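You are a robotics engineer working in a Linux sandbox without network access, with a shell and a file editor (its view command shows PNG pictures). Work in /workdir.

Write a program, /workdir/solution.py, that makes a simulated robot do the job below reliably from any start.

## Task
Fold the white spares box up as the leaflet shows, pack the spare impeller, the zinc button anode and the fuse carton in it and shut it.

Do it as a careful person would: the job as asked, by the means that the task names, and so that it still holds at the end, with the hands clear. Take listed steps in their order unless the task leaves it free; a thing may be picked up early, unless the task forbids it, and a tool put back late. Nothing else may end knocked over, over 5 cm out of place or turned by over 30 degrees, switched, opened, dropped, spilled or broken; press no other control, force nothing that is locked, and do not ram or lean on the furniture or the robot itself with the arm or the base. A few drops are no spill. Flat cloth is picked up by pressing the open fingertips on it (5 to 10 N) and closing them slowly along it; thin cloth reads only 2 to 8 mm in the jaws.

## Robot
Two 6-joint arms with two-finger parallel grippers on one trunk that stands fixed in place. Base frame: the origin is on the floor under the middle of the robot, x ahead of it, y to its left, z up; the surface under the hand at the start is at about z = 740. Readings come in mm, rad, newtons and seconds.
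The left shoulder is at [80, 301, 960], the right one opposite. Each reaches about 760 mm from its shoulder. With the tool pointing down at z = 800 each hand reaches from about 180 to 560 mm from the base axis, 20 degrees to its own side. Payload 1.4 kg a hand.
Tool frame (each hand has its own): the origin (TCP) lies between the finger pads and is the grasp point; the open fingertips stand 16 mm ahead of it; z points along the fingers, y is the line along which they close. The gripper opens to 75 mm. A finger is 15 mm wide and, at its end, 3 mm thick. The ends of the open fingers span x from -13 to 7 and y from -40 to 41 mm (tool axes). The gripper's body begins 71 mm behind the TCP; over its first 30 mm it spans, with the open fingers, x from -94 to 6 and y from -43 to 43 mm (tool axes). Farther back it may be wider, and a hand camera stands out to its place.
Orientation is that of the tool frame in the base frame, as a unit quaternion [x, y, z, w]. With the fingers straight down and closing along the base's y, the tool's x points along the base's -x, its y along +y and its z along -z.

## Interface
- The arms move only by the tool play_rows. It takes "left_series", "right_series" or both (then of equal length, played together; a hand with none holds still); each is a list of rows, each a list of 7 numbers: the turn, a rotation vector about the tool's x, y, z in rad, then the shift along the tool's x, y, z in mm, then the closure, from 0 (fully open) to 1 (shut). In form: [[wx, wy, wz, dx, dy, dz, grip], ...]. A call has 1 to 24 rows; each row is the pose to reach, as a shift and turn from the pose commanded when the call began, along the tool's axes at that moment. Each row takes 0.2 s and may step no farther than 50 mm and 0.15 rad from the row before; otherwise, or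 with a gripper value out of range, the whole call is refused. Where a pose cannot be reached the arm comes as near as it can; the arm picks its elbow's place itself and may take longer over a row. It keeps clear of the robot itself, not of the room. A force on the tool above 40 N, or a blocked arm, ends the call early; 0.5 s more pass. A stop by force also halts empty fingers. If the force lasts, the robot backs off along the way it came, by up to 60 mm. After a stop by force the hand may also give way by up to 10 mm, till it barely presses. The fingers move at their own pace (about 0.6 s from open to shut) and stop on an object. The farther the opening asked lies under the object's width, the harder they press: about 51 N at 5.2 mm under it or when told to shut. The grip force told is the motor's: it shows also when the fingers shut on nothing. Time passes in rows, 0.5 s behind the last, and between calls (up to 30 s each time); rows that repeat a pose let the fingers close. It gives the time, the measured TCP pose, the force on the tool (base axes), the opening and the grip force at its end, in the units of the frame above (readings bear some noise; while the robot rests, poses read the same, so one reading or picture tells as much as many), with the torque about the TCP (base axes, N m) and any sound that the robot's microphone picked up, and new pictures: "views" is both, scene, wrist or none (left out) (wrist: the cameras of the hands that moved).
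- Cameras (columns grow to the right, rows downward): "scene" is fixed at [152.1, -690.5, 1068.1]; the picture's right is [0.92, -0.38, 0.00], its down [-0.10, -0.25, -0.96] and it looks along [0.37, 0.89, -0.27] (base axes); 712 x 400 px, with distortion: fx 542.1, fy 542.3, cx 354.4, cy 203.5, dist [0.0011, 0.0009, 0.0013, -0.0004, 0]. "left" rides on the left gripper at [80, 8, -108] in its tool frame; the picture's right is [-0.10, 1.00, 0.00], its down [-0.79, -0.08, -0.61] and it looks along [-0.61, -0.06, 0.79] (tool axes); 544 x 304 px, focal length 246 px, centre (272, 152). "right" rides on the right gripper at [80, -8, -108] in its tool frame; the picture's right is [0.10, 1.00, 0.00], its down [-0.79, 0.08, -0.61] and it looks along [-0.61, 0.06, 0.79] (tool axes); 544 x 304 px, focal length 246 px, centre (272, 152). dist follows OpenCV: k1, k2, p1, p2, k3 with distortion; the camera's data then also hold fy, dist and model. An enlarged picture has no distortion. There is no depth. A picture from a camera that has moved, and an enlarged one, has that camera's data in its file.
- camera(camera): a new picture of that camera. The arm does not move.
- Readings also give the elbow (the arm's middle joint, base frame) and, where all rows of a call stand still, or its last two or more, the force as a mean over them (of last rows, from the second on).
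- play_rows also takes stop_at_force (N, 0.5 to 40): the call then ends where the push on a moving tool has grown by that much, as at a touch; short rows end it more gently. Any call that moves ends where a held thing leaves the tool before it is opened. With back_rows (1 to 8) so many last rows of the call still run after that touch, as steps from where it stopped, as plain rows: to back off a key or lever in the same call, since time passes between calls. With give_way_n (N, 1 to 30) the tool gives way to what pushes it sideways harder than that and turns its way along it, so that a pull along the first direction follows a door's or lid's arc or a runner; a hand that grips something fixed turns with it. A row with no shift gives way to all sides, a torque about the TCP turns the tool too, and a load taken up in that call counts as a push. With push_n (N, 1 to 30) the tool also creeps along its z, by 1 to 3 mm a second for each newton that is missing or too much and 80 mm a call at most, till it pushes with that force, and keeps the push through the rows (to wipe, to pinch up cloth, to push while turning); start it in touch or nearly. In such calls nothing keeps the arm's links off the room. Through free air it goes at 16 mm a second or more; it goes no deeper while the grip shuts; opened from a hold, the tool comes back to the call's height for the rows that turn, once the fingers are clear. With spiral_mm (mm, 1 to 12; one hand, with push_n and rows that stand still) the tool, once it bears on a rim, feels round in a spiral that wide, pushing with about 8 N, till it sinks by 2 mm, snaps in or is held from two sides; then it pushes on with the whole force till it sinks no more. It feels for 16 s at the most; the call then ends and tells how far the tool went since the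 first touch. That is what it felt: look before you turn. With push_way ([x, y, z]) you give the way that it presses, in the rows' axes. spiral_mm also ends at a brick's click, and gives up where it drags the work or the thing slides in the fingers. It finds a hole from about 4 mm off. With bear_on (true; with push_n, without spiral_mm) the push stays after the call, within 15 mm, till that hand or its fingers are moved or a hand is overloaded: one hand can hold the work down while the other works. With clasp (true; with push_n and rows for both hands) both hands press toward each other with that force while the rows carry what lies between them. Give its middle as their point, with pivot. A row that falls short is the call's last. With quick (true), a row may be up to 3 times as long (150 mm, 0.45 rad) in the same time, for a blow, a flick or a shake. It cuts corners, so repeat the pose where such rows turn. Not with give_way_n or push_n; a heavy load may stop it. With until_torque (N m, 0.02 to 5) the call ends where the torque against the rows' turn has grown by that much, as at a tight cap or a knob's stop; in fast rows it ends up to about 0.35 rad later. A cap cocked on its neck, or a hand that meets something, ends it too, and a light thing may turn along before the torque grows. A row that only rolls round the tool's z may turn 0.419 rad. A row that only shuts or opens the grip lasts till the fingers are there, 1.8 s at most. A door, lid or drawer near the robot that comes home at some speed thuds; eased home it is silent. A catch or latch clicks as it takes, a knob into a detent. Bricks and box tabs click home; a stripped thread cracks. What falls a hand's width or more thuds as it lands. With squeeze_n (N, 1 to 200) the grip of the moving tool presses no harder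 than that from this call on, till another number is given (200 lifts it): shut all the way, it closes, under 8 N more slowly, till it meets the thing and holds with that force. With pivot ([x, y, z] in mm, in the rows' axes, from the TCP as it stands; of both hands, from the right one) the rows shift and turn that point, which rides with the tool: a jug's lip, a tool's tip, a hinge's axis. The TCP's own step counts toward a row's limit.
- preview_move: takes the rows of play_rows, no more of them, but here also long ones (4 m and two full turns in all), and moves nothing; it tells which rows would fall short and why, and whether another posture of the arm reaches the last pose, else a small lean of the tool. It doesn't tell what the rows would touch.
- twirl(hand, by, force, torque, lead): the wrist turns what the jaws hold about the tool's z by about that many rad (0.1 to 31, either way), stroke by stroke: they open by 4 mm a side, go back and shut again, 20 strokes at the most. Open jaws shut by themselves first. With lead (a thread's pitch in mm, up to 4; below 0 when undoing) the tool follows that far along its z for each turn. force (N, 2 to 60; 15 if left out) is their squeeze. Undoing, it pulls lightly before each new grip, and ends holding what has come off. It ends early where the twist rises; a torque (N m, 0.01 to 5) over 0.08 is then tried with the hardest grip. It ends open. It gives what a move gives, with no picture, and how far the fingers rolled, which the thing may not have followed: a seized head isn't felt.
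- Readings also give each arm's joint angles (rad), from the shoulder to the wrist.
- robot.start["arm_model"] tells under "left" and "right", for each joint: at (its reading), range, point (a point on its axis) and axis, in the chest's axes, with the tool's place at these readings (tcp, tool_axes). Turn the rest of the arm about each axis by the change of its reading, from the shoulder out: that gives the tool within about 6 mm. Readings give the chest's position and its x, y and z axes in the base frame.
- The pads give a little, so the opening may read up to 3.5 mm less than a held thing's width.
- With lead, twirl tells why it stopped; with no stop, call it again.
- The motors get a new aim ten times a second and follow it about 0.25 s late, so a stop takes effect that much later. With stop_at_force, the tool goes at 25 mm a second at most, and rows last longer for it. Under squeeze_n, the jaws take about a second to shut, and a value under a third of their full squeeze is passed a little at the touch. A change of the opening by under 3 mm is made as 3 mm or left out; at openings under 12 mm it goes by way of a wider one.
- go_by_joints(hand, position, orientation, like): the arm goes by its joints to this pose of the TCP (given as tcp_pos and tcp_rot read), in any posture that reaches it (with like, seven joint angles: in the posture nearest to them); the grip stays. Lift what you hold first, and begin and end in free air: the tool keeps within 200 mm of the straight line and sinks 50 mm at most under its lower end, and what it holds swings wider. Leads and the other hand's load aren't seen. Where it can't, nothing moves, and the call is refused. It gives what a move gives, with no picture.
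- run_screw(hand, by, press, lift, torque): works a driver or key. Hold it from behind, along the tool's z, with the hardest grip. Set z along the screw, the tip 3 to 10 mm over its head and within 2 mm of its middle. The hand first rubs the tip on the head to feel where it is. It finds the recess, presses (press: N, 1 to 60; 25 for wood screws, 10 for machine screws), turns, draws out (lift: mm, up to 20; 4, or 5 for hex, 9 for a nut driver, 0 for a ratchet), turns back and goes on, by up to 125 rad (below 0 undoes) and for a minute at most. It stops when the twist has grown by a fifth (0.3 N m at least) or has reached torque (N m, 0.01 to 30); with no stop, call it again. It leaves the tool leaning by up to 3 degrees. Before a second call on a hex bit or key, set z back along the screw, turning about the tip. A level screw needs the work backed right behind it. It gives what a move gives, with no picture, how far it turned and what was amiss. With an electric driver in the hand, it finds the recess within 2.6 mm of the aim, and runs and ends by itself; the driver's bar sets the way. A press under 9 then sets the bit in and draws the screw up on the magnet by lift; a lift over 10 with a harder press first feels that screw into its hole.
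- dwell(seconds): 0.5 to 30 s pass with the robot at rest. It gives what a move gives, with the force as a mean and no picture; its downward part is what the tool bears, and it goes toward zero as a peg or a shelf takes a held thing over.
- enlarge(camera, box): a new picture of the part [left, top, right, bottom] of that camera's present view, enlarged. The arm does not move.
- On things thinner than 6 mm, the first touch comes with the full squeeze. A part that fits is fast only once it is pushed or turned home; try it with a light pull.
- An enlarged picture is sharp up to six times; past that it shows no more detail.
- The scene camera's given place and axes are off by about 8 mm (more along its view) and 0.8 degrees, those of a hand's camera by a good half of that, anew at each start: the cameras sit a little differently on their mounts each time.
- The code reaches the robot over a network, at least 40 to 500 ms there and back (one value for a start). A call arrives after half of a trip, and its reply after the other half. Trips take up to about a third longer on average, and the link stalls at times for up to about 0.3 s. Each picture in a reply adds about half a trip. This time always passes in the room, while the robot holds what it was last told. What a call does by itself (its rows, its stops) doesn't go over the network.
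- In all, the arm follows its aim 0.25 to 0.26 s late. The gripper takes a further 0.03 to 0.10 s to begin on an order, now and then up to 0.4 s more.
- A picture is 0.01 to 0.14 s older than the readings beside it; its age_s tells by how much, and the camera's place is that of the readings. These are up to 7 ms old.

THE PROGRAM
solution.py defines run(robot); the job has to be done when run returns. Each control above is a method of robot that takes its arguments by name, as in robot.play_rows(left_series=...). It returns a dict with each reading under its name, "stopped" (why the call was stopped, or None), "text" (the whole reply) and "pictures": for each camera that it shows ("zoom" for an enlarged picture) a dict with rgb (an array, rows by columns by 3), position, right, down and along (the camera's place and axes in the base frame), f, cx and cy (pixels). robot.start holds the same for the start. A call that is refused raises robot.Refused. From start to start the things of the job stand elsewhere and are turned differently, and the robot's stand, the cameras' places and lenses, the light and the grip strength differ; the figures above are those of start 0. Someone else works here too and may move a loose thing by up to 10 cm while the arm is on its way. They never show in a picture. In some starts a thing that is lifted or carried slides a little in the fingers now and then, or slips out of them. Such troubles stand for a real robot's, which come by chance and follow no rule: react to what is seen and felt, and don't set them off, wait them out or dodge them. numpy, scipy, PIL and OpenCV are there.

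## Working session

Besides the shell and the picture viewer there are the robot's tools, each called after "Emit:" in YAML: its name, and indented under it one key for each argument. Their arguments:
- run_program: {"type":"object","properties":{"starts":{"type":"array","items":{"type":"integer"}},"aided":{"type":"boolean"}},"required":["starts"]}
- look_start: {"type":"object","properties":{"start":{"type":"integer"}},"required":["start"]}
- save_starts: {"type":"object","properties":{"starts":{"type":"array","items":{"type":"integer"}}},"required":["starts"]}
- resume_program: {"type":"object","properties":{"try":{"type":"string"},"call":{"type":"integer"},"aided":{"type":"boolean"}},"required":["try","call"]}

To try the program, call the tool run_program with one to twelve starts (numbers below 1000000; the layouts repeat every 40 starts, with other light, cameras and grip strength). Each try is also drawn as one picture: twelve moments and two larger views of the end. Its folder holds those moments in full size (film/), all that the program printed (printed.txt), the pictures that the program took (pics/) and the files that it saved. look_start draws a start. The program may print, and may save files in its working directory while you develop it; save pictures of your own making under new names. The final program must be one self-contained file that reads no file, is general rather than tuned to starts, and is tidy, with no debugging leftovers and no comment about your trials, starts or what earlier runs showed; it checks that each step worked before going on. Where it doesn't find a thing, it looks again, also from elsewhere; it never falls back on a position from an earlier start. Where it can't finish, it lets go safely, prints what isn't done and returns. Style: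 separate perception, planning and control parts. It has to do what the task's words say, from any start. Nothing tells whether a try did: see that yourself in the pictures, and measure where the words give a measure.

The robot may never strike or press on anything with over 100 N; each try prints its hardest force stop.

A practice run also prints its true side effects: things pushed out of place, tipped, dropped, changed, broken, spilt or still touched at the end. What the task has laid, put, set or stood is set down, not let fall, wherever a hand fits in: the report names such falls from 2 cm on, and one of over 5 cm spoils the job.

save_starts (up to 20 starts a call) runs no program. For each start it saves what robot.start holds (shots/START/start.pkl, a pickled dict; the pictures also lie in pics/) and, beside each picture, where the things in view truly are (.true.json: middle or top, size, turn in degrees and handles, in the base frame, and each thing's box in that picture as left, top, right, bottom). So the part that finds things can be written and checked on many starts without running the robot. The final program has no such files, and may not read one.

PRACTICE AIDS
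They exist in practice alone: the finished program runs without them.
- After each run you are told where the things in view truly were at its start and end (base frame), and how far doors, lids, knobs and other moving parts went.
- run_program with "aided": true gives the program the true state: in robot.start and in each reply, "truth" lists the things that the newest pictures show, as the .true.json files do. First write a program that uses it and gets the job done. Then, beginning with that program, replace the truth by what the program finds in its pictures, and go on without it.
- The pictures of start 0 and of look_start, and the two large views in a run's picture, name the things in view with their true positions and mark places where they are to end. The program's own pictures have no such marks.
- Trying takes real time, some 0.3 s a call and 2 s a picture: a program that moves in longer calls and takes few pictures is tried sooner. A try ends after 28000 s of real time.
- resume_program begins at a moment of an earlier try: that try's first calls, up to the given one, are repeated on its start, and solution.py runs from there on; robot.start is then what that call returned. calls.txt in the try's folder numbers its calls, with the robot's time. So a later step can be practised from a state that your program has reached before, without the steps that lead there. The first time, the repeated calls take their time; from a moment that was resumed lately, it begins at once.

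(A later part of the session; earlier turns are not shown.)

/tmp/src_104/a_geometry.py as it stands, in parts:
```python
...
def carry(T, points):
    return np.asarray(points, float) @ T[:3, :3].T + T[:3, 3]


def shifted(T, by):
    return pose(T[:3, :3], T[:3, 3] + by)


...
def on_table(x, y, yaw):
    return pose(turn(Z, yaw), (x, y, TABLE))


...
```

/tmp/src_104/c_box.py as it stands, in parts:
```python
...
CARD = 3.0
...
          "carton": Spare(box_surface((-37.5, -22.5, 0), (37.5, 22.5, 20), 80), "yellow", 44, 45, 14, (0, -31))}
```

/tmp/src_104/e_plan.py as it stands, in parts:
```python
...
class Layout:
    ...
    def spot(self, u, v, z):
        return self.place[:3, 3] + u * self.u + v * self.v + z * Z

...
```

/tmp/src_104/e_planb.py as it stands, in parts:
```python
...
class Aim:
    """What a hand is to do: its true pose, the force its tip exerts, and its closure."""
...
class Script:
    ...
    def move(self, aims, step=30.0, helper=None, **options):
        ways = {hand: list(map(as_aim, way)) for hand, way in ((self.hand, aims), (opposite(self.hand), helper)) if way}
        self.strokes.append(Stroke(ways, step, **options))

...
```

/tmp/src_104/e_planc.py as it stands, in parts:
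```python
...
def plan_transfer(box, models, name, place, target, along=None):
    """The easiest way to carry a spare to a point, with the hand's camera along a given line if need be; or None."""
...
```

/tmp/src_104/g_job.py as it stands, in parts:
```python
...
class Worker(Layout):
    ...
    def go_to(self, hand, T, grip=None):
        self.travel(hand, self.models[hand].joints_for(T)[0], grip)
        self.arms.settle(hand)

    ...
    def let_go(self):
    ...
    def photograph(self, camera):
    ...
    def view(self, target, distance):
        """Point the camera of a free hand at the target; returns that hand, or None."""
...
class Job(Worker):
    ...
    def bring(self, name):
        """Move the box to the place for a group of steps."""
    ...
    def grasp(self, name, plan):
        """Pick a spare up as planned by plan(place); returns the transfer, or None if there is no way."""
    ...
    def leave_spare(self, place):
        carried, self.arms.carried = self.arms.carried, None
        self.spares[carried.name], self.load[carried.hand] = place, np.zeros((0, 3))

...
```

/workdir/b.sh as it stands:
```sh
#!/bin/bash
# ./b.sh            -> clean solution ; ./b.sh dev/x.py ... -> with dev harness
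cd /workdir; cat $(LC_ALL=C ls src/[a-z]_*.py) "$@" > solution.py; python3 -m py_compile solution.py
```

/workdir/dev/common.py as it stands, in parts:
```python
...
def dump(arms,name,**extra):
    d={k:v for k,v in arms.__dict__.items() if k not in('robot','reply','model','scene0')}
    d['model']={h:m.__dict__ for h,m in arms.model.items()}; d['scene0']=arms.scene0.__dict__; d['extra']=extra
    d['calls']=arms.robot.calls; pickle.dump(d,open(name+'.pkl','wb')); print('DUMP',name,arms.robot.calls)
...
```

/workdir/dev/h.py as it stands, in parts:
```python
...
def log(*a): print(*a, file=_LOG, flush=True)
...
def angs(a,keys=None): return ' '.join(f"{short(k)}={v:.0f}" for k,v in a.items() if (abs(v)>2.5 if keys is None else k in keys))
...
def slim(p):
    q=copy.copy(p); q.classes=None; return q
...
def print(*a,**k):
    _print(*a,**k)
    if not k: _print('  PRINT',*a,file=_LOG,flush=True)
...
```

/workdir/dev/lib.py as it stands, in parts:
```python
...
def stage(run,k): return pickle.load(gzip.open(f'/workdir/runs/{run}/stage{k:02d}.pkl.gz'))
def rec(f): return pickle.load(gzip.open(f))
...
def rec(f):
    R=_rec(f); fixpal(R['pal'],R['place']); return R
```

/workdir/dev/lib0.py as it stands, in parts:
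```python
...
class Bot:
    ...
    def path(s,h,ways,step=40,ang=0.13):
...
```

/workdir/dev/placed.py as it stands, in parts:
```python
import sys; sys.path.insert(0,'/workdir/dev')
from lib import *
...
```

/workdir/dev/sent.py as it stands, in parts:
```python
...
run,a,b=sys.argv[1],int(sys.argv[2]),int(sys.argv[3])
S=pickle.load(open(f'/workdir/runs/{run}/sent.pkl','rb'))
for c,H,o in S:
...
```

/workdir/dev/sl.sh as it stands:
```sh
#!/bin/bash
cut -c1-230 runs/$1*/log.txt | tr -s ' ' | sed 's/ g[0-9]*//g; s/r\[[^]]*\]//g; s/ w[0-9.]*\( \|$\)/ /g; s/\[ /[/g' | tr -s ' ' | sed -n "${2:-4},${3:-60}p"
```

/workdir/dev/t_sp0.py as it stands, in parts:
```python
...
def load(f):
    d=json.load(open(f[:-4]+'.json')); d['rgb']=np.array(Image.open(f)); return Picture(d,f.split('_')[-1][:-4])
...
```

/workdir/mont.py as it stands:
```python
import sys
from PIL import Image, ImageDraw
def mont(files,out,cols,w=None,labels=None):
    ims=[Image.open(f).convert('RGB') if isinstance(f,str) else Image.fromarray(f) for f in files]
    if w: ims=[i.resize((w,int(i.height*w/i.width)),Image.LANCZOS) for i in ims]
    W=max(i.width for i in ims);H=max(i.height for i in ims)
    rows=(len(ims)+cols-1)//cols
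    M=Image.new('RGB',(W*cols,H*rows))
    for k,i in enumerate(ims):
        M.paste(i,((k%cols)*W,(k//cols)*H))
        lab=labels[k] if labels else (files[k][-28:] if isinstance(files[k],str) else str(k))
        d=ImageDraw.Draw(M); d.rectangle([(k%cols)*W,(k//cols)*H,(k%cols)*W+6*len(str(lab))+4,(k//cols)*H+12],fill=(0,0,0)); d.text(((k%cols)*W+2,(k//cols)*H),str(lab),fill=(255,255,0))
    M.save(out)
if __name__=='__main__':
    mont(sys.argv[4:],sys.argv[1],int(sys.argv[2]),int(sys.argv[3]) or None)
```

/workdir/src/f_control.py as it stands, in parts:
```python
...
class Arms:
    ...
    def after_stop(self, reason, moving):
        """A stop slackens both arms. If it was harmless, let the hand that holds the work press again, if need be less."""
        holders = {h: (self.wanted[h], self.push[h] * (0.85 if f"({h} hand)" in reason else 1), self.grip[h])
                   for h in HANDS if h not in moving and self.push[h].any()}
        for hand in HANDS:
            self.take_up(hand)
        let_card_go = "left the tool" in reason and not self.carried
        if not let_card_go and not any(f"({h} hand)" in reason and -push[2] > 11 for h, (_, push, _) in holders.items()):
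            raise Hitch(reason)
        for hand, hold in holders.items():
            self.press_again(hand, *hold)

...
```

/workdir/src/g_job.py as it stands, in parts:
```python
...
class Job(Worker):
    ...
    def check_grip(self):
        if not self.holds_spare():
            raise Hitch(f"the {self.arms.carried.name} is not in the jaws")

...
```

```bash
cd /workdir && d=runs/104_start1012; python3 mont.py /tmp/m.png 4 400 $(for n in 493 498 511 513 515 520 522 527 530 533 535 538; do echo $d/pics/${n}_left.png; done); cat src/d_seec.py | sed -n 95,190p
```

```text
    def difference(self, k, shape, blur, error=0):
        picture, skip = nudged(self.pictures[k], (self.errors[k] + error) * CAMERA_DOUBT), max(1, int(blur))
        difference = (shape.expected(picture, self.behind[k], 3 if blur < 3 else 1) - picture.classes["brown"]) * (picture.hidden == 0)
        return skip * cv2.GaussianBlur(difference, (0, 0), blur)[::skip, ::skip].ravel()

    def cost(self, shape, blur=2.0):
        return sum(float(np.square(self.difference(k, shape, blur)).sum()) for k in range(len(self.pictures)))

    def refine(self, doubt, blurs):
        """Gauss-Newton steps on ever sharper pictures; doubt tells how unsure each free crease is."""
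        names, spread, n = list(doubt), np.r_[25, 25, 8, list(doubt.values())], 3 + len(doubt)
        for blur in blurs:
            steps = np.r_[0.5, 0.5, 0.15, [0.7] * len(names)] * blur
            pairs = [(self.shape.changed(names, step), self.shape.changed(names, -step)) for step in np.diag(steps)]
            g = np.r_[np.r_[0, 0, 0, [self.shape.angles[name] - self.first.angles[name] for name in names]] / spread, self.errors.ravel()]
            H, weight = np.eye(len(g)), 0.2 * blur / max(1, blur / 2) ** 2
            for k in range(len(self.pictures)):
                J = [(self.difference(k, a, blur) - self.difference(k, b, blur)) * size for (a, b), size in zip(pairs, spread / steps / 2)]
                J += [(self.difference(k, self.shape, blur, e) - self.difference(k, self.shape, blur, -e)) / 2 for e in np.eye(6 * (blur < 3))]
                J, own = np.array(J), np.r_[:n, n + 6 * k:len(J) + 6 * k]
                H[np.ix_(own, own)] += weight * J @ J.T
                g[own] += weight * J @ self.difference(k, self.shape, blur)
            x = -np.linalg.solve(H, g)
            self.shape, self.errors = self.shape.changed(names, spread * x[:n]), self.errors + x[n:].reshape(-1, 6)

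    def choose(self, options, blur):
        """Take on the best of these sets of creases; one far from what was expected has to fit clearly better."""
        def rating(shape):
            away = max(abs(shape.angles[name] - self.first.angles[name]) for name in CREASES)
            return self.cost(shape, blur) * blur + min(away, 30.0)

        self.shape = min([self.shape] + [BoxShape(self.shape.place, {**self.shape.angles, **option}) for option in options], key=rating)

    def misfit(self):
        """How far (pixels) the edges in the pictures lie from the drawn ones, on average."""
        off = length = 0.0
        for k, picture in enumerate(self.pictures):
            edges = cv2.morphologyEx(self.shape.expected(picture, 1.0 - picture.blind), cv2.MORPH_GRADIENT, np.ones((3, 3), np.uint8))
            edges[cv2.dilate(picture.blind, np.ones((5, 5), np.uint8)) > 0] = 0
            near = cv2.dilate(edges, np.ones((15, 15), np.uint8)) > 0.5
            off, length = off + np.abs(self.difference(k, self.shape, 1))[near.ravel()].sum(), length + edges.sum() / 2
        return (off + 300) / (length + 30)


def shifted_box(picture, place, angles):
    """Where the box's outline covers the card best, if it has been pushed away from this place."""
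    cell, half, eye = 5.0, 100, picture.pose[:3, 3]
    grid = np.stack(np.meshgrid(*[np.arange(-half, half + 1) * cell] * 2, indexing="ij"), -1)
    points = np.dstack([grid, np.zeros(grid.shape[:2])]) + place[:3, 3]
    pixels, shown = picture.project(points)[0], picture.shows(points)
    card, table = (sample(picture.classes[name].astype(np.float32), pixels) for name in ("neutral", "table"))
    unhidden, open_ground = (shown & (sample(mask, pixels) == 0) for mask in (picture.hidden, picture.blind))
    body = np.zeros(grid.shape[:2], np.uint8)
    for hull in box_hulls(place, angles):
        cast = eye + (hull - eye) * ((eye[2] - TABLE) / np.maximum(eye[2] - hull[:, 2:], 20))
        cv2.fillConvexPoly(body, cv2.convexHull(np.round((cast - place[:3, 3])[:, 1::-1] / cell + half).astype(np.int32)), 1)
    ring = cv2.dilate(body, np.ones((9, 9), np.uint8)) - body
    found = []
    for yaw in range(-40, 41, 5):
        M = cv2.getRotationMatrix2D((half, half), yaw, 1)
        score = sum(cv2.filter2D(image.astype(np.float32), -1, cv2.warpAffine(kernel.astype(np.float32), M, body.shape),
                                 borderType=cv2.BORDER_CONSTANT) for image, kernel in
                    ((card * open_ground - 2 * table * unhidden, body), ((table - card) * open_ground, ring)))
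        score[np.linalg.norm(grid, axis=-1) > 160] = -np.inf
        i = np.unravel_index(score.argmax(), score.shape)
        found.append((float(score[i]) - abs(yaw), *(place[:2, 3] + grid[i]), yaw_of(place) + yaw))
    return on_table(*max(found)[1:])


def locate_box(pictures, place, angles, before, loose):
    """Fit the box. A loose crease may have crept; one that has been worked may be anywhere between its old and new angles."""
    worked = [name for name in CREASES if angles[name] != before[name]]
    doubt = {**dict.fromkeys(loose, 3.0), **dict.fromkeys(worked, 20.0)}
    partly = [{name: before[name] + s * (angles[name] - before[name]) for name in worked} for s in np.linspace(0, 0.8, 5)]
    fits = []
    for pushed, as_expected in itertools.product((False, True), (True, False)):
        fit = BoxFit(pictures, BoxShape(shifted_box(pictures[0], place, angles) if pushed else place, angles))
        if not as_expected:
            fit.choose(partly, 6)
            if fit.shape.angles == angles:
                continue
        fit.refine({}, (9, 7, 5, 4, 3))
        fit.choose(partly[:5 * bool(worked)], 3)
        for name in worked:
            low, high = sorted((angles[name], before[name]))
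            fit.choose([{name: angle} for angle in np.arange(max(low - 20, -15), high + 25, 5.0)], 3)
        fit.refine(doubt, (3, 2, 2))
        fits.append(fit)
        if min(fit.misfit() for fit in fits) < GOOD_FIT * (0.7 if as_expected else 1):
            break
    return min(fits, key=lambda fit: fit.cost(fit.shape))
```

View /tmp/m.png

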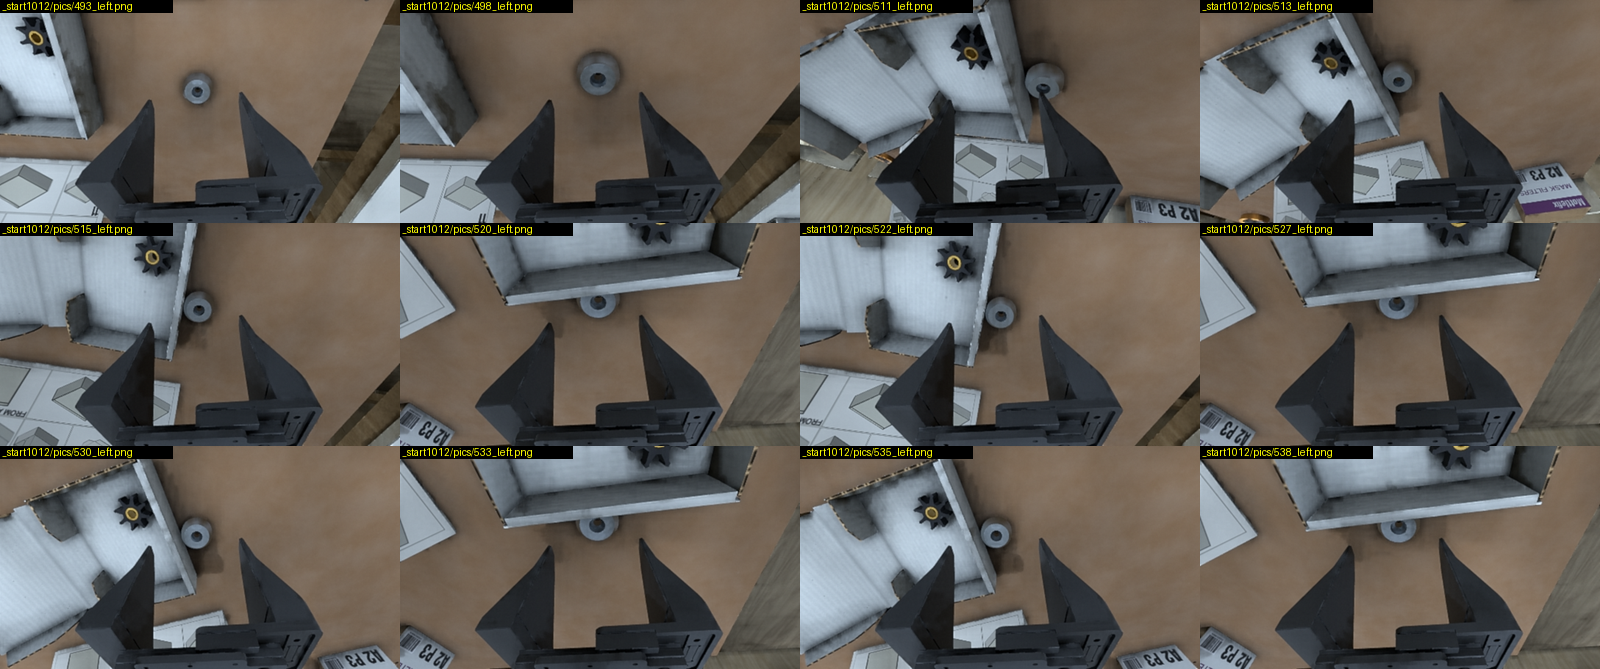

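```bash
cd /workdir && cat > /tmp/s14.py <<'E'
import sys; sys.path.insert(0,'/workdir/dev')
from lib import *
import re
n=0;tot=0
for d in sorted(glob.glob('/workdir/runs/*_start*')):
    run=os.path.basename(d)
    if not os.path.exists(d+'/log.txt') or int(run[:3])<80: continue
    L=open(d+'/log.txt').read().split('\n'); st=None; g=None
    tot+=sum(l.startswith('  grasp') and 'None' not in l for l in L)
    for i,l in enumerate(L):
        if l.startswith('STAGE'): st=int(l.split()[1]); g=None
        if l.startswith('  grasp'): g=l
        if st in(1,16,17,18) and (('TEXT' in l and 'left the tool' in l) or ('PRINT' in l and 'not in the jaws' in l)):
            call=int(l.split()[1]) if 'TEXT' in l else None; pos=''
            if call and os.path.exists(d+'/sent.pkl'):
                S=pickle.load(open(d+'/sent.pkl','rb')); e=[s for s in S if s[0]==call]
                if e: h=e[0][2][0]; pos=e[0][1][h][0][:3,3].round()
            print(run,'st',st,'call',call,re.findall(r'row \d+',l),pos,'|',(g or '').strip()[6:100].replace("'",''))
print(tot)
E
python3 /tmp/s14.py; sed -n 1,175p src/d_seeb.py
```

```text
086_start153 st 17 call 426 ['row 2'] [653. 462. 764.] | 
086_start153 st 17 call None []  | 
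086_start153 st 17 call None []  | 
088_start143 st 18 call None []  | 
088_start143 st 18 call None []  | 
090_start161 st 18 call 431 ['row 5'] [ 426. -471.  842.] | carton 430 (right, (297,-497,139.5), 10, ->, (403,90,-173.2), 44.8)
090_start180 st 1 call 72 ['row 5'] [ 500. -403.  795.] | carton 71 (right, (424,-267,-171.0), 0, ->, (497,-399,167.2), 44.7)
090_start180 st 17 call 424 ['row 6'] [299. 475. 794.] | anode 423 (left, (220,421,-142.7), 28, ->, (301,481,-143.1), 47.3)
092_start208 st 17 call 506 ['row 7'] [540. 357. 873.] | anode 505 (left, (393,513,-147.4), 41, ->, (440,-143,84.1), 47.0)
092_start214 st 17 call None []  | 
092_start217 st 17 call 426 ['row 11'] [524. 297. 917.] | anode 425 (left, (314,499,167.8), 41, ->, (436,-144,83.4), 46.8)
092_start233 st 17 call 455 ['row 5'] [621. 339. 839.] | anode 454 (left, (660,464,-164.6), 41, ->, (437,147,-104.0), 46.4)
097_start244 st 1 call 72 ['row 4'] [ 340. -314.  793.] | 
097_start244 st 1 call 73 ['row 1'] [497. 407. 850.] | 
097_start244 st 17 call 454 ['row 7'] [561. 345. 789.] | anode 453 (left, (597,429,-165.9), 20, ->, (467,139,95.9), 47.4)
097_start269 st 18 call None []  | 
097_start269 st 18 call None []  | 
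098_start312 st 1 call None []  | 
098_start315 st 1 call 81 ['row 5'] [402. 291. 792.] | carton 66 (right, (414,-426,141.0), 0, ->, (437,-499,152.2), 44.5)
098_start317 st 16 call None []  | 
100_start327 st 18 call 494 ['row 5'] [ 419. -109.  883.] | carton 492 (right, (299,-500,126.0), 20, ->, (346,148,-173.2), 48.2)
100_start327 st 18 call 558 ['row 7'] [344. 154. 773.] | carton 552 (left, (391,-133,-162.0), 30, ->, (342,154,-171.5), 50.0)
100_start332 st 18 call 413 ['row 1'] [ 513. -297.  797.] | carton 411 (right, (531,-412,80.2), 20, ->, (440,92,180.0), 44.5)
100_start334 st 1 call None []  | 
100_start335 st 1 call None []  | 
340

def log_colour(rgb):
    """For each pixel: red against green, green against blue, and brightness, all as logarithms."""
    g = np.log(cv2.GaussianBlur(rgb, (0, 0), 0.8).astype(np.float32) + 4)
    return np.dstack([g[..., 0] - g[..., 1], g[..., 1] - g[..., 2], g.mean(-1)])


class Palette:
    """How one camera renders the white card and the table, learnt from pictures of the flat blank."""

    def __init__(self, pictures, place):
        rim, outward = BLANK_RIM
        around = rim + 22 * outward - CARD * Z

        def colour(points):
            points = carry(place, points)
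            return np.median(np.vstack([sample(log_colour(p.rgb), p.project(points)[0])[p.clear(points)] for p in pictures]), 0)

        self.white, self.table = colour(rim - 15 * outward), colour(around[~on_blank(around, 12)])
        patch = place[:3, 3] + [(x, y, 0) for x in range(-450, 451, 12) for y in range(-450, 451, 12) if np.hypot(x, y) < 450]
        self.patch = patch[(patch - place[:3, 3]) @ unit(place[:3, 3] * SIDEWAYS) > -60]  # where the table is sure to be

    def tints(self, colour):
        """How warm a colour is, from 0 for the card to 1 for the table, and how far it is off the line between the two."""
        red, yellow = np.moveaxis((colour - self.white)[..., :2], -1, 0)
        warm = (red + yellow) / (self.table - self.white)[:2].sum()
        return warm, yellow - red - warm * ((self.table - self.white) @ (-1, 1, 0))

    def follow_light(self, picture, colour):
        """Take the table's tint afresh from a picture that shows enough of it."""
        samples = sample(colour, picture.project(self.patch)[0])[picture.clear(self.patch)]
        warm, hue = self.tints(samples)
        samples = samples[(np.abs(warm - 1.05) < 0.45) & (np.abs(hue) < 0.1)]
        if len(samples) > 100:
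            self.table = np.r_[np.median(samples, 0)[:2], self.table[2]]

    def classes(self, picture):
        """Which pixels look like the table, neutral, dark, mid grey and yellow, and how much like table or cut card."""
        colour = log_colour(picture.rgb)
        self.follow_light(picture, colour)
        warm, hue = self.tints(colour)
        hue, (red, yellow, _) = cv2.GaussianBlur(hue, (0, 0), 1.5), np.moveaxis(colour - self.white, -1, 0)
        level = colour[..., 2] - self.table[2]
        neutral = (np.abs(warm) < 0.45) & (np.abs(hue) < 0.2)
        streak = cv2.morphologyEx(warm.clip(0) - 0.7 * level, cv2.MORPH_TOPHAT, np.ones((7, 7), np.uint8))
        olive = 5 * (hue - 0.03).clip(0)  # shaded card takes on the tint of the walls
        brown = np.maximum((warm - olive - 0.25) / 0.45, (streak - 0.1) / 0.4).clip(0, 1).astype(np.float32)
        table = (warm > 0.55) & (warm < 1.6) & (np.abs(hue) < 0.06) & (level > -1.0)
        return {"brown": brown, "table": table, "bare": np.abs(hue) < 0.035, "neutral": neutral, "dark": (level < -0.5) & ~table,
                "grey": neutral & (level > -0.5), "yellow": (yellow > 0.45) & (hue > 0.3) & (red < 0.38 * yellow)}


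class Bench:
    """A plan of the table, from the votes of many pictures."""

    CELL, LOW, SHAPE = 5.0, np.array([-200.0, -900.0]), (250, 360)

    def __init__(self, blank):
        self.blank = blank
        self.grid = np.stack(np.meshgrid(*map(np.arange, self.SHAPE), indexing="ij"), -1) * self.CELL + self.LOW
        self.points = np.concatenate([self.grid, np.full(self.SHAPE + (1,), TABLE)], -1)
        self.votes = {name: np.zeros(self.SHAPE, np.float32) for name in ("all", "table", "neutral")}

    def add(self, picture):
        rays = self.points - picture.pose[:3, 3]
        steep = -rays[..., 2] / np.linalg.norm(rays, axis=-1)
        weight = picture.clear(self.points) * (steep > 0.2) * steep
        card = on_blank(carry(inverse(self.blank), self.points), 8)
        pixels = picture.project(self.points)[0]
        self.votes["all"] += weight * ~card
        for name, image in (("table", picture.classes["table"] & picture.classes["bare"]), ("neutral", picture.classes["neutral"])):
            self.votes[name] += weight * ~card * sample(image.astype(np.float32), pixels)

    def share(self, name):
        return self.votes[name] / (self.votes["all"] + 0.2)

    def leaflet(self):
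        """The middle of the leaflet's foot, with x pointing to its back."""
        half = LEAFLET_SIZE[0] / 2
        x, y = np.meshgrid(*[np.arange(-50, 51) * self.CELL] * 2, indexing="ij")
        body = ((x > 0) & (x < 90) & (np.abs(y) < half)).astype(np.float32)
        around = ((x > -35) & (x < 25) & (np.abs(y) < half + 35)) * (1 - body)
        table, neutral = self.share("table"), self.share("neutral")
        found = []
        for yaw in range(-80, 81, 2):
            M = cv2.getRotationMatrix2D((50, 50), yaw, 1)
            score = sum(cv2.filter2D(image, -1, cv2.warpAffine(kernel.astype(np.float32), M, (101, 101)), borderType=cv2.BORDER_CONSTANT)
                        for image, kernel in ((neutral - 3 * table, body), (2 * table - neutral, around)))
            score[np.hypot(*np.moveaxis(self.grid, -1, 0)) < 380] = -np.inf
            i = np.unravel_index(score.argmax(), score.shape)
            found.append((float(score[i]) / body.sum(), *self.grid[i], yaw))
        score, x, y, yaw = max(found)
        return on_table(x, y, yaw) if score > 0.5 else None

    def outline(self):
        """The rectangle that the table fills."""
        seen = self.votes["all"] / (self.votes["all"] + 0.2)
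        evidence = self.share("table") + self.share("neutral") - 0.6 * seen
        away = np.linalg.norm(self.grid - self.blank[:2, 3], axis=-1)

        def totals(along, within, start):
            """The running total of the evidence, cell by cell along an axis."""
            bins = np.clip((along[within] - start) / self.CELL + 1, 0, 400).astype(int)
            return np.cumsum(np.bincount(bins, evidence[within], 401))

        found, cells = [], int(Table.WIDTH / self.CELL)
        for yaw in range(-60, 61, 2):
            x, y = np.moveaxis(self.grid @ turn(Z, yaw)[:2, :2], -1, 0)
            x0, y0 = self.blank[:2, 3] @ turn(Z, yaw)[:2, :2]
            inward = totals(-x, away < 480, 60 - x0)
            near = x0 - 60 - self.CELL * inward.argmax()
            across = totals(y, (x > near + 20) & (x < near + 400), y0 - 1000)
            found.append((inward.max() - 3 * abs(yaw), yaw, near, y0 - 1000 + self.CELL * (across[cells:] - across[:-cells]).argmax()))
        return Table(*max(found)[1:])


def closed(mask, size):
    """The mask with its gaps up to this size filled."""
    return cv2.morphologyEx(mask.astype(np.float32), cv2.MORPH_CLOSE, cv2.getStructuringElement(cv2.MORPH_ELLIPSE, (int(size) | 1,) * 2))


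def spot_spares(picture, masked):
    """Where the spares seem to lie in a picture: {name: (score, place)}; masked pixels tell nothing."""
    cell, low = 4.0, np.array([-160.0, -850.0])
    grid = np.stack(np.meshgrid(np.arange(255), np.arange(425), indexing="ij"), -1) * cell + low
    points = np.concatenate([grid, np.full(grid.shape[:2] + (1,), TABLE + 12)], -1)
    rays = points - picture.pose[:3, 3]
    pixels = picture.project(points)[0]
    seen = picture.shows(points) & (sample(masked, pixels) == 0) & (-rays[..., 2] > 0.3 * np.linalg.norm(rays, axis=-1))
    radius = np.hypot(*np.meshgrid(*[np.arange(-18, 19) * cell] * 2))

    def mean(image, inner, outer):
        kernel = ((radius >= inner) & (radius <= outer)).astype(np.float32)
        return cv2.filter2D((image * seen).astype(np.float32), -1, kernel / kernel.sum(), borderType=cv2.BORDER_CONSTANT)

    plan = {name: sample(image.astype(np.float32), pixels) for name, image in picture.classes.items()}
    other, found, plan["dark"] = 1 - plan["table"], {}, closed(plan["dark"] * seen, 5)
    far = np.min([np.linalg.norm(grid - arm_base(hand)[:2], axis=-1) for hand in HANDS], 0) > 700
    for name, (_, colour, *_) in SPARES.items():
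        if name == "carton":
            score = np.minimum(2.5 * mean(plan[colour], 0, 30), mean(other, 0, 22)) - 2.5 * mean(other, 56, 70)
        else:
            score = mean(plan[colour], 0, 19) - 2.5 * mean(other, 42, 56)
        score -= 1.5 * np.maximum(0, 0.6 - mean(plan["table"], 44, 66)) + far
        i = np.unravel_index(score.argmax(), score.shape)
        if score[i] > 0.45:
            found[name] = float(score[i]), on_table(*grid[i], 0)
    return found


def fit_spare(picture, masked, name, place):
    """Fit a spare's hull to its blot on the table: (the part of the hull that the blot fills, place)."""
    hull, zoom = SPARES[name].hull, 2
    corners = picture.project(carry(place, drum(52 if name == "carton" else 36, 52 if name == "carton" else 36, 22)))[0]
    low, high = np.clip([corners.min(0), corners.max(0) + 1], 0, picture.size).astype(int)
    window = np.s_[low[1]:high[1], low[0]:high[0]]
    blot = ~picture.classes["table"][window] & (masked[window] == 0) & (picture.covered([carry(place, 1.4 * drum(38, 38, 16))], 0)[window] > 0)
    blot = np.where(picture.hidden[window], 0.5, blot)  # what is behind the robot counts neither for it nor against it
    blot = cv2.resize(blot.astype(np.float32), None, fx=zoom, fy=zoom)
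    if name == "impeller":
        blot = closed(blot, 0.5 * (high - low).mean())
    blot = cv2.GaussianBlur(blot, (0, 0), 0.08 * (high - low).mean())

    def filled(x):
        pixels = (picture.project(carry(on_table(*x), hull))[0] - low + 0.5) * zoom - 0.5
        outline = cv2.convexHull(np.round(8 * pixels).astype(np.int32))
        shape = cv2.fillConvexPoly(np.zeros(blot.shape, np.uint8), outline, 255, cv2.LINE_AA, 3) / 255.0
        return float((blot * shape).sum() / max(shape.sum(), cv2.contourArea(outline) / 64))

    x = max((np.array([*place[:2, 3], yaw]) for yaw in (range(0, 180, 12) if name == "carton" else [0])), key=filled)
    moves = np.vstack([np.zeros(3)] + [s * e for e in np.diag([1, 1, 1.5])[:3 if name == "carton" else 2] for s in (1, -1)])
    for step in (4, 4, 2, 2, 2, 1, 1, 1, 1, 0.5, 0.5, 0.5):
        x = max(x + step * moves, key=filled)
    return filled(x), on_table(*x)
```

```bash
cd /workdir && grep -n "SPARES\b" src/c_box.py | head -3; sed -n '/^Spare\b/,/^$/p;/^SPARES/,/^$/p' src/c_box.py; python3 - <<'E'
import re
for r in ('1013','1014'):
    L=[l.split() for l in open(f'/workdir/runs/104_start{r}/calls.txt')]
    print(r,' '.join(f"{l[0]}:{float(l[1]):.0f}" for l in L if l[3]=='dwell'))
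    print('  ',' '.join(f"{l[0]}" for l in L if l[3]=='go_by_joints'))
E
ls runs/104_start1014/pics | grep png | sed -n 50,125p | tr '\n' ' ' | sed 's/.png//g'
```

```text
163:SPARES = {"impeller": Spare(drum(24, 24, 22), "dark", 26, 49, 20, (-38, 24)),
Spare = collections.namedtuple("Spare", "hull colour radius width squeeze slot")
SPARES = {"impeller": Spare(drum(24, 24, 22), "dark", 26, 49, 20, (-38, 24)),
SPARES = {"impeller": Spare(drum(24, 24, 22), "dark", 26, 49, 20, (-38, 24)),
          "anode": Spare(drum(23, 19, 20) + 2 * Z, "grey", 24, 47, 40, (40, 24)),
          "anode": Spare(drum(23, 19, 20) + 2 * Z, "grey", 24, 47, 40, (40, 24)),
          "carton": Spare(box_surface((-37.5, -22.5, 0), (37.5, 22.5, 20), 80), "yellow", 44, 45, 14, (0, -31))}
          "carton": Spare(box_surface((-37.5, -22.5, 0), (37.5, 22.5, 20), 80), "yellow", 44, 45, 14, (0, -31))}
1013 175:437 194:509 216:589 227:633 248:702 258:745 280:815 292:862 338:984 340:992 349:1022 378:1119 395:1196 412:1268 456:1430 555:1694 585:1771 587:1789
   96 98 345 353
1014 174:387 192:449 212:511 224:560 245:623 258:681 288:792 349:944 392:1050 394:1058 396:1065 398:1073 400:1080 413:1120 437:1190 456:1266 475:1336 492:1404 592:1651 621:1718 623:1736
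   407 418
193_left 214_left 235_left 244_left 258_left 270_left 280_left 293_left 296_left 308_left 318_right 321_right 324_right 327_right 340_right 361_left 381_left 391_right 405_right 415_left 431_left 481_right 497_right 503_right 517_right 524_right 537_right 544_right 555_right 560_right 563_left 570_left 581_left 585_left 588_left 593_left 604_left 609_left 611_right 618_right 629_right 633_right 635_right 637_right 691_left 
```

```bash
cd /workdir && d=runs/104_start1014; python3 mont.py /tmp/m.png 4 400 $(for n in 258_left 270_left 280_left 293_left 296_left 308_left 318_right 327_right 340_right 391_right 405_right 431_left; do echo $d/pics/${n}.png; done); grep -n camera $d/calls.txt | sed -n 48,66p | awk '{printf "%s:%s ",$1,$2}' | sed 's/[0-9]*:\([0-9]*\):/\1:/g'
```

```text
177:395.8 195:460.3 204:478.3 216:524.6 227:569.6 236:587.2 248:633.5 250:642.4 261:688.4 271:712.0 273:718.1 276:732.9 279:747.9 291:799.8 311:843.4 330:881.0 339:905.2 352:951.3 362:975.2 
```

View /tmp/m.png

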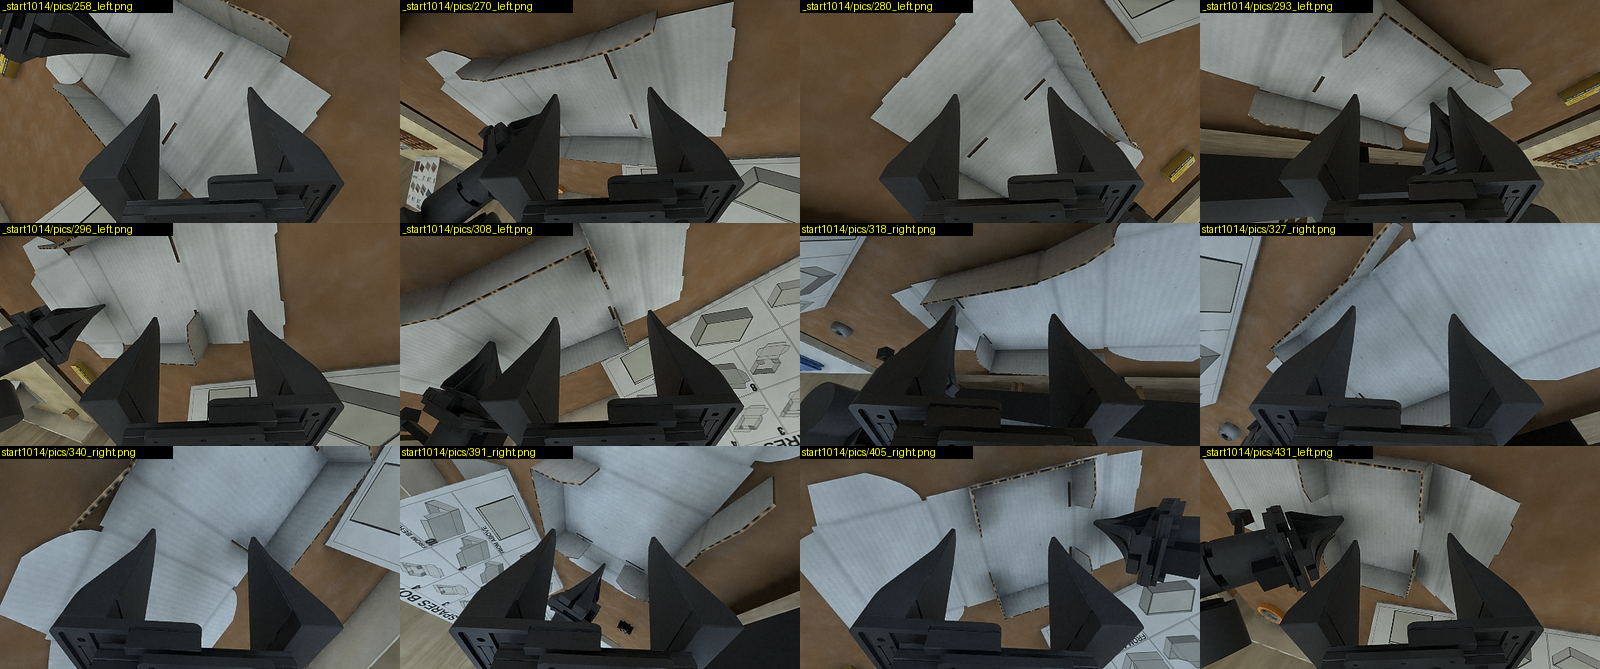

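```bash
cd /workdir && sed -n '150,175p' dev/h.py | cut -c1-220; grep -n "saved 15" runs/103_start417/log.txt runs/103_start433/log.txt; cat > dev/drop.py <<'E'
RESUME=[('103_start417',15),('103_start433',15)]; TRIES=4
DROPS=[('anode',(10,-110,75)),('impeller',(-20,-170,115)),('carton',(0,0,65))]
def shot(j,tag):
    r=j.arms.robot; t=r.truth
    for k,(d,tgt) in enumerate(((250,j.spot(0,0,0)),(300,j.spot(0,-110,20)))):
        h=j.view(tgt,d)
        if not h: log('no view'); continue
        p=j.photograph(h)
        with gzip.open(f'drop_{tag}_{k}.pkl.gz','wb',compresslevel=1) as g: pickle.dump(dict(pic=slim(p),pal=j.palettes,place=j.place,angles=dict(j.angles),true={n:(carry(t.W,v[0]),v[1],v[2]) for n,v in t.items.items()},ang=dict(t.ang),B=t.W@t.B),g)
        cv2.imwrite(f'drop_{tag}_{k}.png',p.rgb[:,:,::-1])
    B=t.W@t.B
    log('shot',tag,angs(t.ang,('back','lid','flap','back ear+','back ear-','wing+','wing-')),*[f"{n} uvz {np.array([(carry(t.W,v[0])-B[:3,3])@e for e in (j.u,j.v,Z)])} tilt {v[2]}" for n,v in t.items.items()])
def MID(j):
    j.bring('shut'); j.let_go()
    for k,(name,(u,v,z)) in enumerate(DROPS):
        tr=j.grasp(name,lambda place:plan_transfer(j,j.models,name,place,j.spot(*SPARES[name].slot,CARD),j.u if name=='carton' else j.v))
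        h=tr.hand; T=shifted(tr.put,j.spot(u,v,z)-j.spot(*SPARES[name].slot,0))
        j.go_to(h,T); j.arms.move({h:[Aim(T,grip=0.0)]*5}); j.leave_spare(on_table(*j.spot(u,v,0)[:2],0)); j.arms.move({h:[shifted(T,40*Z)]})
        shot(j,f'{k}{name}')
    raise SystemExit
E
./b.sh dev/h.py dev/drop.py
```

```text
    try:
        for k,(what,action) in enumerate(job.stages()):
            if k<first: continue
            if UNTIL is not None and k>UNTIL: break
            log(f"STAGE {k} {what} call {r.calls} clock {job.arms.reply['clock']:.0f} {time.strftime('%H:%M:%S')}"); job.persist(action,TRIES)
            if k==0: log('  leaflet',pl(job.leaflet),'table',yaw_of(job.table.place),job.table.low,job.table.high,' | '.join(f"{n} {pl(s.place)}={s.score:.0f}" for n,s in job.sites.items()))
            checkpoint(job,k); log('  saved',k,r.calls)
        else: print('ALL DONE',r.calls); log('ALL DONE',angs(job.angles),'TRUE',angs(r.truth.ang))
        if UNTIL is None: job.withdraw()
    except Exception as e:
        print('FAILED',what,r.calls,repr(e)[:200]); log('FAILED',what,traceback.format_exc()[-900:])
    pickle.dump(SENT,open('sent.pkl','wb'))
@wrap_method(Job,'feel_table')
def _feel(old,j,h,T):
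    r=old(j,h,T); log('   felt table',j.arms.robot.calls,(j.arms.at(h)-T)[:3,3],j.arms.felt(h)); return r
runs/103_start417/log.txt:105:  saved 15 401
runs/103_start433/log.txt:105:  saved 15 395
```

```bash
cd /workdir && sed -i '/raise SystemExit/d; s/TRIES=4/TRIES=4; UNTIL=0/' dev/drop.py && ./b.sh dev/h.py dev/drop.py
```

```text
(no output)
```

Emit:
resume_program:
  try: "103_start417"
  call: 401
  aided: true

```text
start 417: the program ran to its end; ended at 1481 s after 84 calls; force stops 0; side effects: spares anode was dropped, not set down; spares impeller was dropped, not set down; spares fuses was dropped, not set down; spare impeller was let fall 10 cm into its place; zinc button anode was let fall 7 cm into its place; fuse carton was let fall 6 cm into its place; picture: runs/105_start417/film.png
truly, at the start (base frame, mm): white spares box middle [470.0, -36.0, 741.0], turned 10.0 degrees; spare impeller middle [540.0, 396.0, 751.0], turned 43.0 degrees; white spares box inside top [469.0, -34.0, 743.0], turned 10.0 degrees; zinc button anode middle [323.0, 343.0, 750.0], turned 35.0 degrees; fuse carton middle [426.0, -374.0, 750.0], turned 99.0 degrees; white spares box left side middle [348.0, -57.0, 741.0], turned to 0.0 degrees (shut 90.0, open 0.0); white spares box left front ear middle [366.0, -158.0, 741.0], turned to -0.0 degrees (shut 90.0, open 0.0); white spares box left lid wing middle [323.0, 146.0, 741.0], turned to 0.0 degrees (shut 90.0, open 0.0); white spares box left back ear middle [331.0, 44.0, 741.0], turned to 0.0 degrees (shut 90.0, open 0.0); white spares box front wall middle [488.0, -138.0, 741.0], turned to -0.0 degrees (shut 90.0, open 0.0); white spares box lid middle [435.0, 162.0, 741.0], turned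 to 0.0 degrees (shut 90.0, open 0.0); white spares box wall top middle [493.0, -167.0, 741.0], turned to -0.0 degrees (shut 90.0, open 0.0); white spares box lid flap middle [418.0, 254.0, 741.0], turned to 0.0 degrees (shut 90.0, open 0.0); white spares box back wall middle [452.0, 66.0, 741.0], turned to -0.0 degrees (shut 90.0, open 0.0); white spares box inner wall middle [498.0, -196.0, 741.0], turned to -0.0 degrees (shut 90.0, open 0.0); white spares box right side middle [591.0, -15.0, 741.0], turned to 0.0 degrees (shut 90.0, open 0.0)
truly, at the end (base frame, mm): white spares box middle [397.0, -9.0, 761.0], turned -13.0 degrees; spare impeller middle [403.0, 126.0, 756.0], turned -64.0 degrees; white spares box inside top [398.0, -7.0, 762.0], turned -13.0 degrees; zinc button anode middle [430.0, 83.0, 753.0], turned -103.0 degrees; fuse carton middle [402.0, -126.0, 750.0], turned 169.0 degrees; white spares box wall top middle [385.0, -65.0, 832.0], turned to 87.9 degrees (shut 90.0, open 0.0); white spares box front wall middle [382.0, -75.0, 807.0], turned to 89.5 degrees (shut 90.0, open 0.0); white spares box left side middle [305.0, 19.0, 787.0], turned to 89.7 degrees (shut 90.0, open 0.0); white spares box right side middle [493.0, -24.0, 787.0], turned to 89.3 degrees (shut 90.0, open 0.0); white spares box left back ear middle [349.0, 83.0, 768.0], turned to 86.4 degrees (shut 90.0, open 0.0); white spares box right back ear middle [481.0, 53.0, 768.0], turned to 85.9 degrees (shut 90.0, open 0.0); white spares box back wall middle [420.0, 89.0, 741.0], turned to 15.2 degrees (shut 90.0, open 0.0); white spares box left lid wing middle [351.0, 205.0, 771.0], turned to 88.9 degrees (shut 90.0, open 0.0); white spares box lid middle [441.0, 184.0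, 750.0], turned to 7.2 degrees (shut 90.0, open 0.0); white spares box right lid wing middle [531.0, 164.0, 771.0], turned to 89.6 degrees (shut 90.0, open 0.0); white spares box lid flap middle [458.0, 257.0, 781.0], turned to 72.4 degrees (shut 90.0, open 0.0)
truly, parts that move: white spares box left side turns from 90 (shut) to 0 (open) degrees: 0 at the start, 0 to 150.8 on the way, 89.7 at the end; white spares box left front ear turns from 90 (shut) to 0 (open) degrees: -0 at the start, -44.7 to 145.4 on the way, 89.6 at the end; white spares box left lid wing turns from 90 (shut) to 0 (open) degrees: 0 at the start, 0 to 149 on the way, 88.9 at the end; white spares box left back ear turns from 90 (shut) to 0 (open) degrees: 0 at the start, -44.3 to 146 on the way, 86.4 at the end; white spares box front wall turns from 90 (shut) to 0 (open) degrees: -0 at the start, -0.1 to 90.5 on the way, 89.5 at the end; white spares box lid turns from 90 (shut) to 0 (open) degrees: 0 at the start, -1.9 to 14.9 on the way, 7.2 at the end; white spares box wall top turns from 90 (shut) to 0 (open) degrees: -0 at the start, -0 to 98.3 on the way, 87.9 at the end; white spares box lid flap turns from 90 (shut) to 0 (open) degrees: 0 at the start, -20.3 to 123.3 on the way, 72.4 at the end
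```

```bash
cd /workdir; d=runs/105_start417; grep "shot\|grasp" $d/log.txt | cut -c1-330; python3 mont.py /tmp/m.png 3 500 $d/drop_*_0.png $d/drop_*_1.png
```

```text
  grasp anode 426 ('left', '(318,496,-117.7)', 41, '->', '(437,-147,83.6)', 47.0)
shot 0anode b=18 lid=9 flap=73 bE+=86 w+=90 bE-=86 w-=89 impeller uvz [  93.9 -487.7   11. ] tilt 0 anode uvz [ 24.9 -87.3  13. ] tilt 0 carton uvz [ 68.1 290.2  10. ] tilt 0
  grasp impeller 452 ('left', '(536,397,-168.7)', 20, '->', '(359,-141,83.6)', 47.3)
shot 1impeller b=19 lid=6 flap=72 bE+=86 w+=90 bE-=86 w-=89 impeller uvz [  -3.9 -128.    16. ] tilt 4 anode uvz [ 25. -87.  13.] tilt 0 carton uvz [ 68.1 290.5  10. ] tilt 0
  grasp carton 474 ('right', '(425,-374,98.3)', 10, '->', '(402,-92,173.6)', 44.5)
shot 2carton b=15 lid=7 flap=72 bE+=86 w+=90 bE-=86 w-=89 impeller uvz [ -10.4 -129.2   16. ] tilt 5 anode uvz [ 21.3 -89.6  13. ] tilt 0 carton uvz [ 17.2 121.2  10. ] tilt 0
```

View /tmp/m.png

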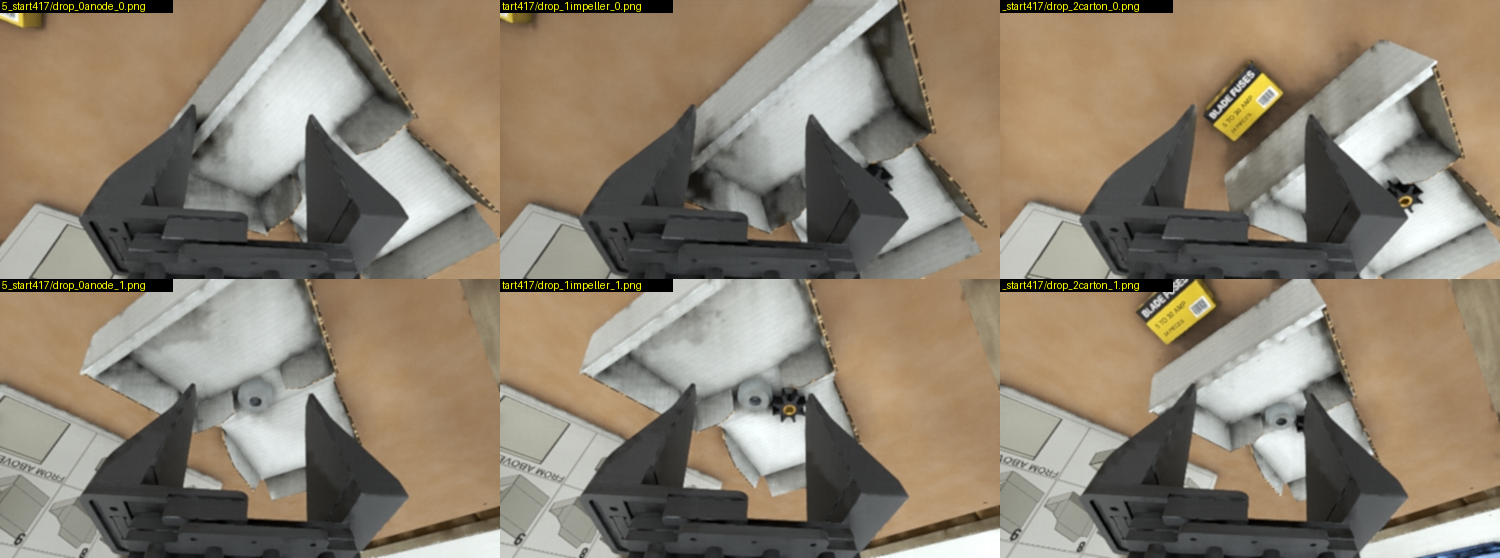

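```bash
cd /workdir
sed -n '/^class Picture/,/^def nudged/p' src/d_see.py | head -90; sed -n '/^def panel_distance/,/^$/p;/^def on_blank/,/^$/p;/^def box_hulls/,/^$/p' src/c_box.py
cat > /tmp/mk.py <<'E'
import sys; sys.path.insert(0,'/workdir/dev')
from lib import *
import re
out=[]
for d in sorted(glob.glob('/workdir/runs/103_start*')+glob.glob('/workdir/runs/098_start*')):
    run=os.path.basename(d)
    if not os.path.exists(d+'/stage18.pkl.gz'): continue
    calls={k:stage(run,k) for k in (15,16,17,18)}
    for f in sorted(glob.glob(d+'/look*.pkl.gz')):
        c=int(f[-11:-7]); k=next((k for k in (16,17,18) if calls[k][1]==c),None)
        if k is None and (c>calls[15][1] or c%4): continue
        R=rec(f); p=R['pics'][0]; t=calls[k][2] if k else None
        true={n:(carry(t.W,t.items[n][0]),t.items[n][1]) for n in list(SPARES)[:k-15]} if k else {}
        out.append(dict(run=run,call=c,pic=p,pal=R['pal'][p.camera],place=R['state'][0],angles=R['state'][1],true=true,B=R['B']))
pickle.dump(out,open('/tmp/oncard.pkl','wb')); print(len(out),sum(bool(o['true']) for o in out))
E
python3 /tmp/mk.py
```

```text
class Picture:
    """A picture and the pose of its camera (x right, y down, z along the view)."""

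    def __init__(self, data, camera):
        self.camera, self.rgb = camera, np.ascontiguousarray(data["rgb"][..., :3])
        rot = Rotation.from_matrix(np.column_stack([data["right"], data["down"], data["along"]]))
        self.pose = pose(rot.as_matrix(), data["position"])
        self.focal = np.array([data["f"], data.get("fy", data["f"])], float)
        self.centre = np.array([data["cx"], data["cy"]], float)
        self.dist = np.array(data.get("dist", np.zeros(5)), float)
        self.size = np.array(self.rgb.shape[1::-1])
        self.joints = self.classes = None
        # Masks: where the robot is, and where for any reason the table cannot show.
        self.hidden = self.blind = np.zeros(self.rgb.shape[:2], np.uint8)

    def project(self, points, camera=None):
        """Pixels and depths of points."""
        camera = self.pose if camera is None else camera
        d = (np.asarray(points, float) - camera[:3, 3]) @ camera[:3, :3]
        u = d[..., :2] / np.maximum(d[..., 2:], 1.0)
        if self.dist.any():
            k1, k2, p1, p2 = self.dist[:4]
            x, y = u[..., 0], u[..., 1]
            r = np.minimum(x * x + y * y, 2.0)
            k = 1 + k1 * r + k2 * r * r
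            u = np.stack([x * k + 2 * p1 * x * y + p2 * (r + 2 * x * x),
                          y * k + p1 * (r + 2 * y * y) + 2 * p2 * x * y], -1)
        return u * self.focal + self.centre, d[..., 2]

    def shows(self, points, border=3):
        u, depth = self.project(points)
        return (depth > 20) & (u > border).all(-1) & (u < self.size - 1 - border).all(-1)

    def outline(self, points):
        """The outline in the picture of the convex body with these points, as far as it is before the camera."""
        u, depth = self.project(points)
        u = np.clip(u[depth > 15], -3000, 3000)
        return cv2.convexHull(u.astype(np.int32)) if len(u) > 2 else None

    def covered(self, hulls, grow):
        """The pixels in and near these bodies."""
        mask = np.zeros_like(self.hidden)
        for outline in map(self.outline, hulls):
            if outline is not None:
                cv2.fillConvexPoly(mask, outline, 1)
        return cv2.dilate(mask, np.ones((2 * grow + 1,) * 2, np.uint8))

    def clear(self, points):
        """Which of the points are in the picture and not behind the robot."""
        return self.shows(points) & (sample(self.hidden, self.project(points)[0]) == 0)

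    def share_shown(self, hull):
        """How much of a body is not behind the robot; none of it counts if it reaches out of the picture."""
        return 1 - self.hidden[self.covered([hull], 1) > 0].mean() if self.shows(hull).all() else 0.0

    def shows_table(self, points):
        """Which of these points of the table are near the camera and have enough table in view around them for a spare to show."""
        around = points[:, None] + drum(40, 40, 0)[:24:3]
        plain = self.shows(around) & (sample(self.blind, self.project(around)[0]) == 0)
        return plain.all(1) & (np.linalg.norm(points - self.pose[:3, 3], axis=1) < 430)


def sample(image, pixels):
    pixels = np.asarray(pixels, np.float32)
    flat = pixels.reshape(-1, pixels.shape[-2], 2)
    out = cv2.remap(image, flat[..., 0], flat[..., 1], cv2.INTER_LINEAR, borderMode=cv2.BORDER_REPLICATE)
    return out.reshape(pixels.shape[:-1] + image.shape[2:])


def balanced(rgb):
    """The picture without its colour cast: what is brightest in it is taken to be white."""
    level = rgb.min(-1)
    white = np.median(rgb[level >= np.percentile(level, 98)], 0) + 1.0
    return rgb * (white.mean() / white).astype(np.float32)


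def brownness(rgb):
    g = cv2.GaussianBlur(balanced(rgb), (0, 0), 1)
    return (g[..., 0] - g[..., 2]) / (g.sum(-1) + 30)


def whiteness(rgb):
    g = balanced(rgb)
    return 1.5 * g[..., 2] - 0.5 * g[..., 0]


def image_normals(picture, points, tangents, outward, camera=None):
    u = picture.project(points, camera)[0]
    t = picture.project(points + tangents, camera)[0] - u
    n = np.column_stack([t[:, 1], -t[:, 0]]) / (np.linalg.norm(t, axis=1)[:, None] + 1e-9)
def box_hulls(place, angles):
    return [carry(P, [(*corner, z) for corner in PANELS[name][3] for z in (0, CARD)])
            for name, P in panel_poses(place, angles).items()]

def panel_distance(name, place, points):
    p = (points - place[:3, 3]) @ place[:3, :3]
    out, over = beside(name, p), np.abs(p[:, 2] - CARD / 2) - CARD / 2
    return np.hypot(np.maximum(out, 0), np.maximum(over, 0)) + np.minimum(np.maximum(out, over), 0)

def on_blank(points, margin=0.0):
    return np.any([beside(name, points) < margin for name in PANELS], 0)

234 69
```

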